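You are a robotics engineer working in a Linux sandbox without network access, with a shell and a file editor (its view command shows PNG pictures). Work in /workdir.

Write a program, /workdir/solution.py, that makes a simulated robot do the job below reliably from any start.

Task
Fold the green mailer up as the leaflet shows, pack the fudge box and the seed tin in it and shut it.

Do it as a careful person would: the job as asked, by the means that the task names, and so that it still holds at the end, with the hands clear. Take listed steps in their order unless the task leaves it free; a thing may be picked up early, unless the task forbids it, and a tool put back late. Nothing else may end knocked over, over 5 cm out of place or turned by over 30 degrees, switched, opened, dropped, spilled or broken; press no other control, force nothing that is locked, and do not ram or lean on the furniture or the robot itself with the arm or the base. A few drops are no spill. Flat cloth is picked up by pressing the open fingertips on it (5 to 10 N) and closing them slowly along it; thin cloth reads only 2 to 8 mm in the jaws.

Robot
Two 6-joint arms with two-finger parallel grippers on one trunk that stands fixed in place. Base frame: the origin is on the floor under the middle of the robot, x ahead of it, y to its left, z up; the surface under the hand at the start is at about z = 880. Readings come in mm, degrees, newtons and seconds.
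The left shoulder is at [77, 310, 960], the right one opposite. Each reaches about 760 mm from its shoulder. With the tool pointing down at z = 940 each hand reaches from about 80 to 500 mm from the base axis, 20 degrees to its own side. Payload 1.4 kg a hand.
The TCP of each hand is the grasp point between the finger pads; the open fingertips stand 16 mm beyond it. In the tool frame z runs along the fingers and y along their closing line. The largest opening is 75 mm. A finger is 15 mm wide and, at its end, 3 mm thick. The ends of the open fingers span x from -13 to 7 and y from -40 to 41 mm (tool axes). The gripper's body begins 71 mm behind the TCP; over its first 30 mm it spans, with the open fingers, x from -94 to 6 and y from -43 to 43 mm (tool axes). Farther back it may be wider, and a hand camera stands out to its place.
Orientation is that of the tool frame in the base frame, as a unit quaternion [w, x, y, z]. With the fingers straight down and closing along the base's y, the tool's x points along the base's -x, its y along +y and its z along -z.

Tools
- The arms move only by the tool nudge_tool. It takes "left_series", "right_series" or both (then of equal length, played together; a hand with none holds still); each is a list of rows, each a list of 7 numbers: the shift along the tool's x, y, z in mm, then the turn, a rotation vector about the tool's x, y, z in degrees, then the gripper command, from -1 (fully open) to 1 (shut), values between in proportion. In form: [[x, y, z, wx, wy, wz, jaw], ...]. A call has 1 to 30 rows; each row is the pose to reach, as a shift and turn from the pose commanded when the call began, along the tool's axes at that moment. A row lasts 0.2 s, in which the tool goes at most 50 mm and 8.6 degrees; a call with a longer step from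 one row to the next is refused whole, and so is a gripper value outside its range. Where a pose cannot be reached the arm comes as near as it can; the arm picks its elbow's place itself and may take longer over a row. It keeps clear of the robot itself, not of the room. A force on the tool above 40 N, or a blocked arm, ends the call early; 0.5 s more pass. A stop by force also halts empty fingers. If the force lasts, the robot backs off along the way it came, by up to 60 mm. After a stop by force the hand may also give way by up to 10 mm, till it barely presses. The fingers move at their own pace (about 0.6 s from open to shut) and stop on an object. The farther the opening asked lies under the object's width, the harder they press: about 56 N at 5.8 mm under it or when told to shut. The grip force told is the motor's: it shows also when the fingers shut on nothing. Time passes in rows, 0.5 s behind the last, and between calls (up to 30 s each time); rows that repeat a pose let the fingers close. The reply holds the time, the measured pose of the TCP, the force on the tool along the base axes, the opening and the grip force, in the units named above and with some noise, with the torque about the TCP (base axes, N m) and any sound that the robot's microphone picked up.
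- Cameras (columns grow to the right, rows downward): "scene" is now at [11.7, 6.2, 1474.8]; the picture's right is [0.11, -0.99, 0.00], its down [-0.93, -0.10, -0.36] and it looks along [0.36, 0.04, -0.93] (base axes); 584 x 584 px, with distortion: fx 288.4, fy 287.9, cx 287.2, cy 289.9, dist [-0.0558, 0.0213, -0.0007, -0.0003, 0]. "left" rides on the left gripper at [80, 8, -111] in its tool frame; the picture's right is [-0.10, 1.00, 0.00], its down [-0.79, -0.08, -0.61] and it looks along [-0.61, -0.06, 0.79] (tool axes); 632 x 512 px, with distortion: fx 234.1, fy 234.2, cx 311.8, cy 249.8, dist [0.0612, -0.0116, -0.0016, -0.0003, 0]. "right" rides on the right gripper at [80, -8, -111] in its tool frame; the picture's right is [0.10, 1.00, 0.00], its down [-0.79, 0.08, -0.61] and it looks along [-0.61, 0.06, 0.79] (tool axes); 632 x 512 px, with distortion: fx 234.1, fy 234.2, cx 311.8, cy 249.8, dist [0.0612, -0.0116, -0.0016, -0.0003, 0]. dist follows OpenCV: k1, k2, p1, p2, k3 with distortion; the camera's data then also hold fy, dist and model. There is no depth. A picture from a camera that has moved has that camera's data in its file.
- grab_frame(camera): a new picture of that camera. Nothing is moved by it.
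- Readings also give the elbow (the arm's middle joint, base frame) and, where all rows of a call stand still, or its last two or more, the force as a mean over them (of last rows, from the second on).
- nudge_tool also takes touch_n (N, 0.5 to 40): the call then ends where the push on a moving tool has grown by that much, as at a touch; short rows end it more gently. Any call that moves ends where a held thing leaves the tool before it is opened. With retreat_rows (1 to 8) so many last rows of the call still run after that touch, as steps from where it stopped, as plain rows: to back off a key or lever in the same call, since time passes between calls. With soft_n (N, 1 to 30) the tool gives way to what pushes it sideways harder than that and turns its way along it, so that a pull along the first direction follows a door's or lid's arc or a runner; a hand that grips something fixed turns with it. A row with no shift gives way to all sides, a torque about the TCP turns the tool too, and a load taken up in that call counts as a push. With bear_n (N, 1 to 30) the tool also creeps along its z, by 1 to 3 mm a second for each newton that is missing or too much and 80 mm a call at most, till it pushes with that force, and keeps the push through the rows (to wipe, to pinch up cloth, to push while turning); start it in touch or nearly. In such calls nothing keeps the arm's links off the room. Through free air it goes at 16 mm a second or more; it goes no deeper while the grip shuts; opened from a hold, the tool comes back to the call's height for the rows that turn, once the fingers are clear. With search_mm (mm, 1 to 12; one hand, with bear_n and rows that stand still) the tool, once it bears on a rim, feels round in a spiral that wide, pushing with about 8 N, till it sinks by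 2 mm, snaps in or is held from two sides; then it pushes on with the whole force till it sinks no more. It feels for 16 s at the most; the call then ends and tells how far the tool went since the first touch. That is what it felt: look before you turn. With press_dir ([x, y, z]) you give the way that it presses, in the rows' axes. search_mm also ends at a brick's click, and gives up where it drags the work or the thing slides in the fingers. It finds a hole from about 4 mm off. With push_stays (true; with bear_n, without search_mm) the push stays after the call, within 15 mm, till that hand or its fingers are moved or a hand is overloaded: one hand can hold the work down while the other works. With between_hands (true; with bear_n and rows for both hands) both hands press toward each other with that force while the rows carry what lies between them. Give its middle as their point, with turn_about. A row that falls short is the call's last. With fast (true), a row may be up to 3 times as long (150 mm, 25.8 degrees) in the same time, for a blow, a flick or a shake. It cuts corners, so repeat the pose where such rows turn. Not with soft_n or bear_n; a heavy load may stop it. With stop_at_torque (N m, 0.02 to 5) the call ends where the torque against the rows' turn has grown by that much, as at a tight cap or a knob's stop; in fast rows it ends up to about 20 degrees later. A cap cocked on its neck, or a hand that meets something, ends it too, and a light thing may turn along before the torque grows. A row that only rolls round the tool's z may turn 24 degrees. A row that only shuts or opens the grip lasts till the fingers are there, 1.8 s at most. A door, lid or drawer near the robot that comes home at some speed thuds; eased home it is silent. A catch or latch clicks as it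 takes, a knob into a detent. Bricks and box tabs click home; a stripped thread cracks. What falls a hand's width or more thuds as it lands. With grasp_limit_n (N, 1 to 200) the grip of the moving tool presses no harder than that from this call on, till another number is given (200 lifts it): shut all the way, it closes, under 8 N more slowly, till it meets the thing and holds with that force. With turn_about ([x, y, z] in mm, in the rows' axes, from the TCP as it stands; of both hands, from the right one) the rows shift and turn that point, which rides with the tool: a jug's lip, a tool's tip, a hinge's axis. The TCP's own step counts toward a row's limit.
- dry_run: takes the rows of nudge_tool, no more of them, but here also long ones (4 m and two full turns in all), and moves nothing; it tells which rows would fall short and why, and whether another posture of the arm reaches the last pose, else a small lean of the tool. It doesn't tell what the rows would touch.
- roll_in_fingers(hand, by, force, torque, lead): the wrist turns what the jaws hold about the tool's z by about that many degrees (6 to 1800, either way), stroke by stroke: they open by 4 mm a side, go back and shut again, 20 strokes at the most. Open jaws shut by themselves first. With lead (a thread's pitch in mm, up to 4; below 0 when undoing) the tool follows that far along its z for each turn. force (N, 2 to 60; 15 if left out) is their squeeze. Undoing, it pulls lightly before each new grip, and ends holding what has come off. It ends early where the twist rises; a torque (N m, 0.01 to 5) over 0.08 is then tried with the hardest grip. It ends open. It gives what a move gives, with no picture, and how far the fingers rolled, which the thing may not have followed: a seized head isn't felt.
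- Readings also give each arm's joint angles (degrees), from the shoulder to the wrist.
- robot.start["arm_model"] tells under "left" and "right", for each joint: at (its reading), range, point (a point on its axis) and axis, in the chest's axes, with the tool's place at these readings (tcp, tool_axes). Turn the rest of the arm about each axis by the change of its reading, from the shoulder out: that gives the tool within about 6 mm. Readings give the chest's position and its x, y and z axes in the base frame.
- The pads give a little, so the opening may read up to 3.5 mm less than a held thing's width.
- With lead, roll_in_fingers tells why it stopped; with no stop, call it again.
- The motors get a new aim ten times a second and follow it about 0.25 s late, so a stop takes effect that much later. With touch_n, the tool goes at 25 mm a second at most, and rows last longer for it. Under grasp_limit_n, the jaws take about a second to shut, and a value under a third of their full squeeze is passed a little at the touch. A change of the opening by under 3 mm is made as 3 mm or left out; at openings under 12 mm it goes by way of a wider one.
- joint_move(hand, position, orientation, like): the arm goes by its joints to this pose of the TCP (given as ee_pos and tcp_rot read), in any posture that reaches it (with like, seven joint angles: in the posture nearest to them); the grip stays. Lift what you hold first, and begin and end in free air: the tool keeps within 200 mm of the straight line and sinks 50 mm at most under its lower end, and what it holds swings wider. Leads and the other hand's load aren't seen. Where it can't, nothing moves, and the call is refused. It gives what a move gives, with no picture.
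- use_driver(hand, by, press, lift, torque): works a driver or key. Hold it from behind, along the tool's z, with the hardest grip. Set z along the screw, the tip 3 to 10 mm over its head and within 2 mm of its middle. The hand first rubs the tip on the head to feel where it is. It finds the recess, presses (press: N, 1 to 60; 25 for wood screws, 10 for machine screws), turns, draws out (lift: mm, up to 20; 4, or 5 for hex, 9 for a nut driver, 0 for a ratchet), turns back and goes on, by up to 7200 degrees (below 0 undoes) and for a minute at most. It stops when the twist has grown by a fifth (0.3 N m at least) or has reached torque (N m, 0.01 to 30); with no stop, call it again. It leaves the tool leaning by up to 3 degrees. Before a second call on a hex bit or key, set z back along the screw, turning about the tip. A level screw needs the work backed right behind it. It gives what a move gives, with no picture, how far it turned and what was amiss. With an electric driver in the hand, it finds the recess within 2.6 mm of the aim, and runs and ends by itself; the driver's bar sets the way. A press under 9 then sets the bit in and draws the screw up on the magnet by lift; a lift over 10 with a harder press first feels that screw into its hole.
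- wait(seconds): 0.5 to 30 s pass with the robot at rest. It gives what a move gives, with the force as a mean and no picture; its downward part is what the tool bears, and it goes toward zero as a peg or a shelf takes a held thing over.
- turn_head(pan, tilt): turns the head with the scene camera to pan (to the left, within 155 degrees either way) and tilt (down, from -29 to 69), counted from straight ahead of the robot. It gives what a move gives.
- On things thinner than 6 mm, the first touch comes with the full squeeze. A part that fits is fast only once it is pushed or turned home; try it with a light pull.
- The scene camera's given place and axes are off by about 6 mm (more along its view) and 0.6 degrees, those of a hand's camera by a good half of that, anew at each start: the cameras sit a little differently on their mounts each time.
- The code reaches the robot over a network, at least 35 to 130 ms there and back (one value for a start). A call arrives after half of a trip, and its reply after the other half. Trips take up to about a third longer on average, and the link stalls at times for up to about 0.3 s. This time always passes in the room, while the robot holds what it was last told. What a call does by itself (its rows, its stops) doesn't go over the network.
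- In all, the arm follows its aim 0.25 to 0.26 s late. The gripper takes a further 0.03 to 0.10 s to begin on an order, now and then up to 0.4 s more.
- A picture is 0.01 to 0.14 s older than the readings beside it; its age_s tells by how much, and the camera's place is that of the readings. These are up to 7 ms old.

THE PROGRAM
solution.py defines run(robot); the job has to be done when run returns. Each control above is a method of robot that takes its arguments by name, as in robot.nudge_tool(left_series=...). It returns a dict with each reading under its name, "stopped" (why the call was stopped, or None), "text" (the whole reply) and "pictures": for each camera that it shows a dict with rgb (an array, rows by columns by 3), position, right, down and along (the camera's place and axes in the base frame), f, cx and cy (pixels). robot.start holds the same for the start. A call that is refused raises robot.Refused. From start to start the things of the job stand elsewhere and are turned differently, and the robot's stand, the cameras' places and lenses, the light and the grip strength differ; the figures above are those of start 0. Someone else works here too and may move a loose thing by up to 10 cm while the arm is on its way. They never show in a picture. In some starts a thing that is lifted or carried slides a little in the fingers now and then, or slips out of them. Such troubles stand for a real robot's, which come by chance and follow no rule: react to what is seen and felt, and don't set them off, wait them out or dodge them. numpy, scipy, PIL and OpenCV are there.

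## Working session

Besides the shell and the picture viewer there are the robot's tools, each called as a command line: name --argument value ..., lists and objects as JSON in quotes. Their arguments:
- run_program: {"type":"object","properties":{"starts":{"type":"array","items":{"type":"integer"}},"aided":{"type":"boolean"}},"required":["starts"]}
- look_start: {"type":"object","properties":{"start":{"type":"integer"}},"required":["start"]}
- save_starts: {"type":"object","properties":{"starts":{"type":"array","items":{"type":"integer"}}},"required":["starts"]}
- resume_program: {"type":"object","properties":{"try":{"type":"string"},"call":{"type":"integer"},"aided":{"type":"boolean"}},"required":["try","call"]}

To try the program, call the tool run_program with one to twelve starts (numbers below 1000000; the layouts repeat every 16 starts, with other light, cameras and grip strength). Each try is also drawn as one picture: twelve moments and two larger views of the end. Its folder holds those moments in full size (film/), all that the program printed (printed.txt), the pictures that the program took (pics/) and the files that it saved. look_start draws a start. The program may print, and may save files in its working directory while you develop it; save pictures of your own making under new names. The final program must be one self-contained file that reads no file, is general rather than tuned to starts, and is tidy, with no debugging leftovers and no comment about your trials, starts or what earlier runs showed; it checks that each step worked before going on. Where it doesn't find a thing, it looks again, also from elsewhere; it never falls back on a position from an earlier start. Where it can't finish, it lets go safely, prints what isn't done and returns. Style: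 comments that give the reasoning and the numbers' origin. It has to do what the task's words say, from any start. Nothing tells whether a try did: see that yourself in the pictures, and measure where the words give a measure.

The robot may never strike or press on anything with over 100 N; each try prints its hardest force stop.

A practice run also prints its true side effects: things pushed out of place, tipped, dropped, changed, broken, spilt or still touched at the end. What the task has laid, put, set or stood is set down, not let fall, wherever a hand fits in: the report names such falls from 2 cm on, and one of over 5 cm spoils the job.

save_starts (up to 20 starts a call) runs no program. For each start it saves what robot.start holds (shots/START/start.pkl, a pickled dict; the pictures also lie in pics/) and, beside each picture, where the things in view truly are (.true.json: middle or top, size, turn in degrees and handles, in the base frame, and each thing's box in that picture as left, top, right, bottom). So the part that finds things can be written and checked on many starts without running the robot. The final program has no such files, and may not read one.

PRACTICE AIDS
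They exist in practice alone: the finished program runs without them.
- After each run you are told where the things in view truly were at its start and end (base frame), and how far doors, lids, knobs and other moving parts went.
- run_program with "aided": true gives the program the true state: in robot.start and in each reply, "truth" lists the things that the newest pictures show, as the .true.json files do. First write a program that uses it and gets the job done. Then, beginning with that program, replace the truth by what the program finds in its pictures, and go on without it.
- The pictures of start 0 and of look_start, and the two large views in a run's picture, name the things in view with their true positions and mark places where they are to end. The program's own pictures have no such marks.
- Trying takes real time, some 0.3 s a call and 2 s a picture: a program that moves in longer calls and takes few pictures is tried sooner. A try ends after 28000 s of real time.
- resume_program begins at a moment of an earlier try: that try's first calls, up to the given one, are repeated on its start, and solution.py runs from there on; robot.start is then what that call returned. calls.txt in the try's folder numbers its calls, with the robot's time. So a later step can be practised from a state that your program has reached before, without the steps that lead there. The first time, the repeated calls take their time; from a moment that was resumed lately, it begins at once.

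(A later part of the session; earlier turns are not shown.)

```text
truly, parts that move: green mailer left front ear turns from 90 (shut) to 0 (open) degrees: -0 at the start, -46 to 172 on the way, 89.6 at the end; green mailer front wall turns from 90 (shut) to 0 (open) degrees: 0 at the start, -0.2 to 151.6 on the way, 89.2 at the end; green mailer left outer wall turns from 90 (shut) to 0 (open) degrees: 0 at the start, 0 to 90.4 on the way, 89.6 at the end; green mailer left wall top turns from 90 (shut) to 0 (open) degrees: 0 at the start, 0 to 99 on the way, 80.7 at the end; green mailer left inner wall turns from 90 (shut) to 0 (open) degrees: 0 at the start, 0 to 109 on the way, 98.6 at the end; green mailer left back ear turns from 90 (shut) to 0 (open) degrees: 0 at the start, -1.4 to 158 on the way, 89.6 at the end; green mailer back wall turns from 90 (shut) to 0 (open) degrees: -0 at the start, -0 to 91.2 on the way, 91.2 at the end; green mailer right front ear turns from 90 (shut) to 0 (open) degrees: -0 at the start, -46 to 155.8 on the way, 89.6 at the end

start 131: the program ran to its end; ended at 583 s after 374 calls; force stops 0; side effects: none; picture: runs/090_start131/film.png
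truly, at the start (base frame, mm): green mailer middle [331.0, 84.0, 741.0], turned -59.0 degrees; fudge box middle [416.0, -285.0, 759.0], turned 120.0 degrees; green mailer inside top [335.0, 86.0, 743.0], turned -59.0 degrees; seed tin middle [505.0, -240.0, 758.0], turned 113.0 degrees; coffee bean beaker middle [340.0, -650.0, 920.0], turned 90.0 degrees; green mailer front wall middle [247.0, 33.0, 741.0], turned to 0.0 degrees (shut 90.0, open 0.0); green mailer left front ear middle [178.0, 149.0, 741.0], turned to -0.0 degrees (shut 90.0, open 0.0); green mailer left outer wall middle [258.0, 204.0, 741.0], turned to 0.0 degrees (shut 90.0, open 0.0); green mailer right front ear middle [318.0, -82.0, 741.0], turned to -0.0 degrees (shut 90.0, open 0.0); green mailer back wall middle [416.0, 135.0, 741.0], turned to -0.0 degrees (shut 90.0, open 0.0); green mailer right outer wall middle [404.0, -37.0, 741.0], turned to 0.0 degrees (shut 90.0, open 0.0); green mailer left wall top middle [240.0, 235.0, 741.0], turned to 0.0 degrees (shut 90.0, open 0.0); sponge middle [485.0, -555.0, 896.0]; green mailer left back ear middle [345.0, 250.0, 741.0], turned to 0.0 degrees (shut 90.0, open 0.0); green mailer right wall top middle [423.0, -67.0, 741.0], turned to 0.0 degrees (shut 90.0, open 0.0); green mailer left inner wall middle [221.0, 265.0, 741.0], turned to 0.0 degrees (shut 90.0, open 0.0)
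truly, at the end (base frame, mm): green mailer middle [376.0, 52.0, 741.0], turned -96.0 degrees; green mailer left wall top middle [386.0, 157.0, 807.0], turned to 80.6 degrees (shut 90.0, open 0.0); green mailer right wall top middle [365.0, -53.0, 807.0], turned to 81.3 degrees (shut 90.0, open 0.0); green mailer left outer wall middle [387.0, 160.0, 774.0], turned to 89.7 degrees (shut 90.0, open 0.0); green mailer left inner wall middle [386.0, 153.0, 776.0], turned to 98.7 degrees (shut 90.0, open 0.0); green mailer right outer wall middle [365.0, -56.0, 774.0], turned to 89.6 degrees (shut 90.0, open 0.0); green mailer right inner wall middle [365.0, -49.0, 776.0], turned to 98.0 degrees (shut 90.0, open 0.0); green mailer right lid wing middle [366.0, -39.0, 780.0], turned to 103.2 degrees (shut 90.0, open 0.0); gift board middle [460.0, -263.0, 744.0], turned 117.0 degrees; green mailer lid middle [376.0, 52.0, 804.0], turned to 90.9 degrees (shut 90.0, open 0.0); green mailer front wall middle [309.0, 59.0, 774.0], turned to 89.2 degrees (shut 90.0, open 0.0); green mailer tuck flap middle [312.0, 58.0, 773.0], turned to 88.7 degrees (shut 90.0, open 0.0); green mailer back wall middle [441.0, 45.0, 774.0], turned to 91.1 degrees (shut 90.0, open 0.0); green mailer leaflet middle [762.0, 158.0, 873.0], turned -96.0 degrees
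truly, parts that move: green mailer front wall turns from 90 (shut) to 0 (open) degrees: 0 at the start, 0 to 153.8 on the way, 89.2 at the end; green mailer left front ear turns from 90 (shut) to 0 (open) degrees: -0 at the start, -54 to 172 on the way, 89.6 at the end; green mailer left outer wall turns from 90 (shut) to 0 (open) degrees: 0 at the start, 0 to 90.4 on the way, 89.7 at the end; green mailer right front ear turns from 90 (shut) to 0 (open) degrees: -0 at the start, -54 to 157.7 on the way, 89.6 at the end; green mailer back wall turns from 90 (shut) to 0 (open) degrees: -0 at the start, -0 to 91.2 on the way, 91.1 at the end; green mailer right outer wall turns from 90 (shut) to 0 (open) degrees: 0 at the start, 0 to 90.5 on the way, 89.6 at the end; green mailer left wall top turns from 90 (shut) to 0 (open) degrees: 0 at the start, 0 to 99 on the way, 80.6 at the end; green mailer left back ear turns from 90 (shut) to 0 (open) degrees: 0 at the start, -1.3 to 155.3 on the way, 89.6 at the end
raise the front wall: the blank lay too near and had to be slid out first

start 132: the program ran to its end; ended at 520 s after 344 calls; force stops 0; side effects: none; picture: runs/090_start132/film.png
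truly, at the start (base frame, mm): green mailer middle [484.0, 166.0, 741.0], turned -62.0 degrees; fudge box middle [507.0, -293.0, 759.0], turned 24.0 degrees; green mailer inside top [487.0, 168.0, 743.0], turned -62.0 degrees; seed tin middle [543.0, -386.0, 758.0], turned 17.0 degrees; green mailer left inner wall middle [385.0, 353.0, 741.0], turned to 0.0 degrees (shut 90.0, open 0.0); coffee bean beaker middle [440.0, -700.0, 920.0], turned 90.0 degrees; green mailer left wall top middle [401.0, 322.0, 741.0], turned to 0.0 degrees (shut 90.0, open 0.0); green mailer left outer wall middle [418.0, 290.0, 741.0], turned to 0.0 degrees (shut 90.0, open 0.0); green mailer left front ear middle [335.0, 239.0, 741.0], turned to -0.0 degrees (shut 90.0, open 0.0); green mailer left back ear middle [507.0, 331.0, 741.0], turned to 0.0 degrees (shut 90.0, open 0.0); sponge middle [585.0, -605.0, 896.0]; gift board middle [525.0, -340.0, 744.0], turned 21.0 degrees; green mailer left lid wing middle [602.0, 365.0, 741.0], turned to 0.0 degrees (shut 90.0, open 0.0); green mailer front wall middle [397.0, 120.0, 741.0], turned to 0.0 degrees (shut 90.0, open 0.0)
truly, at the end (base frame, mm): green mailer middle [370.0, 53.0, 741.0], turned -96.0 degrees; green mailer left wall top middle [381.0, 158.0, 807.0], turned to 80.8 degrees (shut 90.0, open 0.0); green mailer right wall top middle [359.0, -51.0, 807.0], turned to 81.8 degrees (shut 90.0, open 0.0); green mailer left outer wall middle [381.0, 161.0, 774.0], turned to 89.6 degrees (shut 90.0, open 0.0); green mailer right outer wall middle [358.0, -55.0, 774.0], turned to 89.6 degrees (shut 90.0, open 0.0); green mailer left inner wall middle [380.0, 154.0, 776.0], turned to 98.5 degrees (shut 90.0, open 0.0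); green mailer right inner wall middle [359.0, -48.0, 775.0], turned to 97.5 degrees (shut 90.0, open 0.0); green mailer right lid wing middle [360.0, -38.0, 780.0], turned to 103.2 degrees (shut 90.0, open 0.0); green mailer lid middle [370.0, 53.0, 804.0], turned to 90.9 degrees (shut 90.0, open 0.0); green mailer front wall middle [303.0, 60.0, 774.0], turned to 89.2 degrees (shut 90.0, open 0.0); green mailer tuck flap middle [306.0, 60.0, 773.0], turned to 88.7 degrees (shut 90.0, open 0.0); green mailer back wall middle [435.0, 46.0, 774.0], turned to 91.2 degrees (shut 90.0, open 0.0); gift board middle [525.0, -340.0, 744.0], turned 21.0 degrees
truly, parts that move: green mailer left inner wall turns from 90 (shut) to 0 (open) degrees: 0 at the start, 0 to 109.6 on the way, 98.5 at the end; green mailer left wall top turns from 90 (shut) to 0 (open) degrees: 0 at the start, 0 to 99 on the way, 80.8 at the end; green mailer left outer wall turns from 90 (shut) to 0 (open) degrees: 0 at the start, 0 to 90.4 on the way, 89.6 at the end; green mailer left front ear turns from 90 (shut) to 0 (open) degrees: -0 at the start, -27.9 to 172 on the way, 89.6 at the end; green mailer left back ear turns from 90 (shut) to 0 (open) degrees: 0 at the start, -1.2 to 155.1 on the way, 89.6 at the end; green mailer left lid wing turns from 90 (shut) to 0 (open) degrees: 0 at the start, -23.6 to 172 on the way, 100 at the end; green mailer front wall turns from 90 (shut) to 0 (open) degrees: 0 at the start, 0 to 147 on the way, 89.2 at the end; green mailer back wall turns from 90 (shut) to 0 (open) degrees: -0 at the start, -0 to 91.2 on the way, 91.2 at the end

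start 257: the program ran to its end; ended at 524 s after 342 calls; force stops 0; side effects: none; picture: runs/090_start257/film.png
truly, at the start (base frame, mm): green mailer middle [369.0, 151.0, 741.0], turned -92.0 degrees; fudge box middle [481.0, -165.0, 759.0], turned -50.0 degrees; green mailer inside top [373.0, 151.0, 743.0], turned -92.0 degrees; seed tin middle [401.0, -225.0, 758.0], turned -57.0 degrees; coffee bean beaker middle [390.0, -600.0, 920.0], turned 90.0 degrees; green mailer front wall middle [270.0, 154.0, 741.0], turned to 0.0 degrees (shut 90.0, open 0.0); sponge middle [535.0, -505.0, 896.0]; green mailer left front ear middle [275.0, 289.0, 741.0], turned to -0.0 degrees (shut 90.0, open 0.0); green mailer right front ear middle [268.0, 19.0, 741.0], turned to -0.0 degrees (shut 90.0, open 0.0); green mailer left outer wall middle [373.0, 292.0, 741.0], turned to 0.0 degrees (shut 90.0, open 0.0); green mailer right outer wall middle [365.0, 10.0, 741.0], turned to 0.0 degrees (shut 90.0, open 0.0); green mailer back wall middle [468.0, 149.0, 741.0], turned to -0.0 degrees (shut 90.0, open 0.0); green mailer left wall top middle [374.0, 328.0, 741.0], turned to 0.0 degrees (shut 90.0, open 0.0); green mailer right wall top middle [364.0, -25.0, 741.0], turned to 0.0 degrees (shut 90.0, open 0.0); green mailer left back ear middle [470.0, 283.0, 741.0], turned to 0.0 degrees (shut 90.0, open 0.0); green mailer right back ear middle [463.0, 14.0, 741.0], turned to 0.0 degrees (shut 90.0, open 0.0)
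truly, at the end (base frame, mm): green mailer middle [369.0, 53.0, 741.0], turned -96.0 degrees; green mailer left wall top middle [380.0, 158.0, 807.0], turned to 80.7 degrees (shut 90.0, open 0.0); green mailer right wall top middle [357.0, -51.0, 807.0], turned to 82.2 degrees (shut 90.0, open 0.0); green mailer left outer wall middle [381.0, 161.0, 774.0], turned to 89.6 degrees (shut 90.0, open 0.0); gift board middle [441.0, -195.0, 744.0], turned -53.0 degrees; green mailer left inner wall middle [380.0, 154.0, 776.0], turned to 98.6 degrees (shut 90.0, open 0.0); green mailer right outer wall middle [357.0, -55.0, 774.0], turned to 89.6 degrees (shut 90.0, open 0.0); green mailer right inner wall middle [357.0, -48.0, 775.0], turned to 97.1 degrees (shut 90.0, open 0.0); green mailer right lid wing middle [358.0, -38.0, 780.0], turned to 103.2 degrees (shut 90.0, open 0.0); green mailer lid middle [369.0, 53.0, 804.0], turned to 90.9 degrees (shut 90.0, open 0.0); green mailer front wall middle [302.0, 60.0, 774.0], turned to 89.2 degrees (shut 90.0, open 0.0); green mailer tuck flap middle [305.0, 60.0, 773.0], turned to 88.7 degrees (shut 90.0, open 0.0); green mailer back wall middle [434.0, 46.0, 774.0], turned to 91.2 degrees (shut 90.0, open 0.0); sponge middle [535.0, -505.0, 896.0]; coffee bean beaker middle [390.0, -600.0, 920.0], turned 90.0 degrees
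truly, parts that move: green mailer front wall turns from 90 (shut) to 0 (open) degrees: 0 at the start, 0 to 153.5 on the way, 89.2 at the end; green mailer left front ear turns from 90 (shut) to 0 (open) degrees: -0 at the start, -53 to 172 on the way, 89.6 at the end; green mailer right front ear turns from 90 (shut) to 0 (open) degrees: -0 at the start, -53 to 158.2 on the way, 89.6 at the end; green mailer left outer wall turns from 90 (shut) to 0 (open) degrees: 0 at the start, 0 to 90.4 on the way, 89.6 at the end; green mailer right outer wall turns from 90 (shut) to 0 (open) degrees: 0 at the start, 0 to 90.4 on the way, 89.6 at the end; green mailer back wall turns from 90 (shut) to 0 (open) degrees: -0 at the start, -0 to 91.2 on the way, 91.2 at the end; green mailer left wall top turns from 90 (shut) to 0 (open) degrees: 0 at the start, 0 to 98.7 on the way, 80.7 at the end; green mailer right wall top turns from 90 (shut) to 0 (open) degrees: 0 at the start, -0.6 to 99.4 on the way, 82.2 at the end
```

```bash
cd /workdir/dev; cp old/final_079.py ../solution.py; ./sm 090 150 | grep -v '^==' | grep -v '^ *look' | head -40
```

```text
#### 090_start117
   >> heard: thud | stopped in row 7 (right hand): the held thing left the tool
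!! pack the seed tin: the seed tin is not in the hand
!! fold wings and flap in: the left hand cannot reach
!! fold wings and flap in: the left hand cannot reach
!! fold wings and flap in: the left hand cannot reach
!! fold wings and flap in: the left hand cannot reach
!! fold wings and flap in: the left hand cannot reach
!! fold wings and flap in: the left hand cannot reach
FAILED <run_path>.Trouble: it did not work in seven goes ['step:1899', 'step:1006']
#### 090_start120
#### 090_start121
FAILED <run_path>.Trouble: the mailer lies out of reach of the right hand ['get_ready:1052', 'viewpoints:1037']
#### 090_start122
#### 090_start123
!! lock the left side: the tabs do not click
#### 090_start124
#### 090_start127
#### 090_start128
#### 090_start130
#### 090_start131
!! raise the front wall: the blank lay too near and had to be slid out first
#### 090_start132
#### 090_start257
```

```bash
cd /workdir/dev; ls; cmp ../solution.py old/final_079.py && echo same; wc -l ../src/*; ./L 090_start117 9 9 220 | head -150
```

```text
L
beam.py
c1.pkl
c2.pkl
c5.pkl
c6.pkl
c7.pkl
cal1.py
cal2.py
camerr.py
camlib.py
cast.pkl
cast.py
cast2.py
cast3.pkl
cast3.py
chk.py
clear.py
core.py
e_.py
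ed.py
fake.py
fg1.py
fg2.py
fg3.py
fing.py
fit0.py
fit1.py
fl1.py
fviews.pkl
g1.py
g1x.py
g2.py
g2x.py
g3.py
g3x.py
g4.py
g5.py
g6.py
gcases.pkl
gcases2.pkl
geo.py
goods_list.py
hcases.pkl
how.py
how2.py
ip.py
k1.pkl
k1.py
k2.py
kin.py
lab.py
lg
map16.py
map7.py
map9.py
mk.py
mont.py
mot.py
o1.py
o10.py
o11.pkl
o11.py
o12.py
o13.py
o14.pkl
o14.py
o15.py
o16.py
o17.py
o18.py
o19.py
o2.py
o20.py
o21.py
o3.pkl
o3.py
o4.py
o5.py
o6.py
o7.py
o8.py
o9.py
off.py
old
opt.py
p1.py
p2.py
p3.py
p4.py
p5.py
p6.py
p7.py
pcases.pkl
pk1.py
pk2.py
plan.py
plan_views.py
pm.py
probe1.py
probe2.py
scases.pkl
setup.py
sites.py
sm
steps.py
stiff.py
t1.py
tips.py
top.py
tr.py
tv.py
vis.py
wrap.py
x1.py
x2.py
x3.py
same
  113 ../src/a_geometry.py
  156 ../src/b_arm.py
  102 ../src/c_mailer.py
  350 ../src/d_vision.py
  202 ../src/e_motion.py
  914 ../src/f_job.py
 1837 total
== 9 fold wings and flap in from call 305 t=446
   look 310 approach moved[-0.7 -0.1 -0.2] err[-0.5 -0.3  0.2] LFE=80/90 LBE=81/90 LWT=75/80 RFE=83/90 RBE=83/90 RWT=71/82
[311 456] slide_tray:1192<fold_lid_edges l[-173 -12 44] d[0 0 -2] F[-12 -3 8] w74.7 r[50 16 46] d[1 1 -4] F[12 3 5] w74.7 M[375 102 741]-83
[312 458] slide_tray:1196<fold_lid_edges l[-118 -2 44] d[5 2 -2] F[-16 -2 13] w74.7 r[109 0 46] d[4 0 -4] F[5 5 5] w74.7 M[372 45 741]-90
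[313 460] slide_tray:1198<fold_lid_edges l[-139 0 41] d[1 0 1] F[0 0 0] w75.1 r[138 1 41] d[0 -1 1] F[-1 3 -2] w75.1 M[373 44 741]-90
   look 318 stand_back moved[-3.6  0.1  0.4] err[ 0.4 -0.9  0.4] FR=90/89 BA=88/89 LI=1/-1 FL=-1/-1 LFE=79/90 LBE=79/90 LOW=89/90 LWT=75/81 LIW=105/99 LW=-4/-4 RFE=83/90 RBE=82/90 ROW=90/90 RWT=73/82 RW=1/0
   look 322 approach moved[-0.4 -0.1 -0.4] err[-0. -1. -0.] LFE=79/90 LBE=79/90 LWT=74/81 LIW=105/99 RFE=82/90 RBE=82/90 RWT=73/82
[323 475] pinch:1078<take_flap l[-60 70 222] d[0 1 -1] F[-1 1 0] w2.2/54
   look 327 approach moved[-0.2 -0.8  0.3] err[-0.2 -1.8  0.3] LFE=81/90 LBE=79/90 LWT=75/81 LIW=105/99 RFE=81/90 RBE=82/90 RWT=73/82
[328 479] take_wing:1700<fold_lid_edges r[104 67 127] d[-4 -7 2] F[3 6 -2] w61.8 M[369 46 742]-91 RW=79 FL=-2
[329 480] take_wing:1702<fold_lid_edges r[70 59 127] d[-2 0 1] F[3 -4 3] w62.2 RW=131
[330 482] take_wing:1703<fold_lid_edges r[69 64 128] d[-1 2 1] F[2 -5 2] w5.9/54 M[372 45 742]-91 RW=172
[331 484] release:921<fold_lid_edges l[-74 72 283] d[-1 0 1] F[0 0 -2] w38.1 M[373 46 742]-91
   look 335 approach moved[-2.6  0.5 -1.6] err[ 0.2 -1.4  0.6] FL=-11/-1 LFE=82/90 LBE=81/90 LWT=74/81 LIW=105/99 RFE=81/90 RBE=82/90 RWT=74/82 RW=175/172
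[336 491] take_wing:1700<fold_lid_edges l[-101 55 126] d[1 1 2] F[-1 4 -1] w62.2 M[375 46 742]-92 LW=-2
[337 492] take_wing:1702<fold_lid_edges l[-71 56 127] d[3 0 1] F[-5 0 2] w62.2 M[375 46 741]-92
[338 493] take_wing:1703<fold_lid_edges l[-70 62 128] d[2 -1 0] F[-3 -4 1] w33.7/54 M[376 47 742]-93 LW=-4
[339 497] fold_lid_edges:1725 l[-70 63 128] d[2 -1 0] F[-4 -2 1] w33.7/54
[340 500] leave_wing:1708<fold_lid_edges l[-159 69 130] d[-1 -1 -2] F[1 -1 0] w61.4
[342 505] fold_flap:1677<fold_lid_edges l[-20 124 245] d[1 -1 0] F[-1 6 2] w57.7 FL=1
[343 507] fold_flap:1682<fold_lid_edges l[-19 92 250] d[0 1 2] F[0 8 4] w57.4 r[70 75 129] d[-1 -8 0] F[0 -2 -2] w5.9/54 M[387 48 742]-92 LI=3 FL=13
[344 508] fold_flap:1682<fold_lid_edges l[-20 76 245] d[0 -2 2] F[-3 9 2] w57.4 r[69 74 129] d[-1 -7 0] F[1 -5 -2] w5.9/54 M[386 48 742]-91 BA=90 FL=26
[345 508] fold_flap:1682<fold_lid_edges l[-20 63 232] d[1 -3 2] F[-1 4 3] w57.4 r[69 74 128] d[0 -6 1] F[1 -8 -1] w5.9/54 M[385 48 742]-91 FL=48
[346 510] fold_flap:1682<fold_lid_edges l[-21 49 204] d[2 0 3] F[-1 3 3] w57.7 r[69 72 128] d[0 -4 1] F[0 2 0] w5.9/54 M[384 48 742]-91 FL=86
[347 511] fold_flap:1682<fold_lid_edges l[-21 49 190] d[2 -1 2] F[-1 0 4] w53.6 r[69 71 128] d[0 -4 1] F[0 2 -1] w5.9/54 M[383 49 741]-92 FL=102
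[348 512] fold_flap:1682<fold_lid_edges l[-21 52 183] d[2 -5 0] F[0 -1 6] w44.8 r[68 71 128] d[0 -4 1] F[0 0 0] w5.9/54 FL=113
[349 514] fold_flap:1685<fold_lid_edges l[-21 52 183] d[2 -5 0] F[0 -1 5] w44.8
[350 516] fold_flap:1686<fold_lid_edges l[-19 48 271] d[0 -1 1] F[-1 2 -2] w61.8 M[382 49 741]-92 LI=0 FL=62
[351 520] fold_lid_edges:1732 r[69 22 107] d[-1 -2 -1] F[0 1 4] w5.5/54 M[380 50 744]-94/1 LWT=82 LIW=97 LW=-10 LI=47
[352 522] fold_lid_edges:1734 r[69 43 122] d[-1 -2 1] F[0 0 0] w5.5/54 M[379 51 742]-94 LW=-4 LI=23
[353 525] leave_wing:1708<fold_lid_edges r[161 43 122] d[-1 0 1] F[-2 -1 -2] w62.2 M[379 52 741]-94 LI=21 RW=104
   look 358 stand_back moved[-5.7  7.3 -2.1] err[-0.3  0.   0.5] BA=90/91 LI=22/21 FL=63/62 LFE=82/90 LBE=82/90 LWT=74/82 LIW=105/97 LW=-4/-4 RFE=83/90 RBE=82/90 RWT=75/82 RW=103/104
!! fold wings and flap in: the left hand cannot reach
[359 532]  l[-181 -57 170] d[-1 0 -1] F[-1 2 0] w74.7 r[202 35 175] d[1 0 0] F[1 0 -1] w75.1
[360 534] release:921 l[-196 -65 228] d[-1 0 1] F[1 0 -1] w74.7
[361 535] release:921 r[219 36 234] d[1 0 1] F[1 1 -2] w75.1
   look 366 stand_back moved[-0.5 -1.1  0.1] err[-0.8 -1.1  0.6] LFE=82/90 LBE=82/90 LWT=74/82 LIW=105/97 RFE=83/90 RBE=82/90 RWT=75/82
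!! fold wings and flap in: the left hand cannot reach
[367 540]  l[-186 -49 170] d[-1 0 -1] F[0 -2 1] w74.7 r[198 44 177] d[0 -1 -2] F[0 0 2] w75.1
[368 542] release:921 l[-202 -56 228] d[-2 1 1] F[0 0 -2] w74.7
[369 543] release:921 r[236 45 224] d[0 0 -1] F[-3 -5 -1] w75.1
   look 374 stand_back moved[0.2 0.2 0. ] err[-0.6 -0.9  0.6] LFE=82/90 LBE=83/90 LWT=74/82 LIW=105/97 RFE=83/90 RBE=82/90 RWT=76/82
!! fold wings and flap in: the left hand cannot reach
[375 548]  l[-188 -50 170] d[0 0 -1] F[-1 -1 1] w74.7 r[197 41 176] d[0 0 -2] F[1 3 0] w75.1
[376 549] release:921 l[-188 -50 174] d[0 0 0] F[-1 0 -2] w74.7
[377 551] release:921 r[246 45 212] d[2 0 -1] F[-1 -3 -2] w75.1
   look 382 stand_back moved[ 0.3  0.  -0.1] err[-0.4 -0.8  0.5] LFE=82/90 LBE=83/90 LWT=74/82 LIW=105/97 RFE=84/90 RBE=82/90 RWT=77/82
!! fold wings and flap in: the left hand cannot reach
[383 555]  l[-188 -50 171] d[0 0 -2] F[-1 -1 1] w74.7 r[196 41 175] d[1 1 0] F[0 4 0] w75.1
[384 556] release:921 l[-187 -50 174] d[-1 0 1] F[-1 -1 -3] w74.7
[385 558] release:921 r[248 45 214] d[0 0 -2] F[-3 -4 -2] w75.1
   look 390 stand_back moved[-0.2 -0.   0.1] err[-0.6 -0.9  0.6] LFE=82/90 LBE=82/90 LWT=74/82 LIW=105/97 RFE=84/90 RBE=82/90
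!! fold wings and flap in: the left hand cannot reach
[391 562]  l[-187 -50 170] d[-1 0 -1] F[0 0 2] w74.7 r[197 40 175] d[1 2 -1] F[0 3 -1] w75.1
[392 564] release:921 l[-187 -50 173] d[-1 0 1] F[-1 -1 -2] w74.7
[393 565] release:921 r[248 44 213] d[1 0 -1] F[-1 -3 -2] w75.1
   look 398 stand_back moved[-0.3  0.3 -0. ] err[-0.9 -0.6  0.5] LFE=82/90 LBE=82/90 LWT=74/82 LIW=105/97 RFE=83/90 RBE=82/90
!! fold wings and flap in: the left hand cannot reach
[399 569]  l[-187 -51 170] d[-1 0 -1] F[0 -2 2] w74.7 r[197 41 174] d[0 1 0] F[1 3 0] w75.1
[400 571] release:921 l[-187 -51 174] d[0 0 0] F[0 0 -2] w74.7
[401 572] release:921 r[248 44 213] d[1 1 -1] F[-1 -3 -2] w75.1
   look 406 stand_back moved[-0.3  0.   0. ] err[-1.2 -0.6  0.5] LFE=82/90 LBE=82/90 LWT=74/82 LIW=105/97 RFE=83/90 RBE=82/90
FAILED <run_path>.Trouble: it did not work in seven goes ['step:1899', 'step:1006']
```

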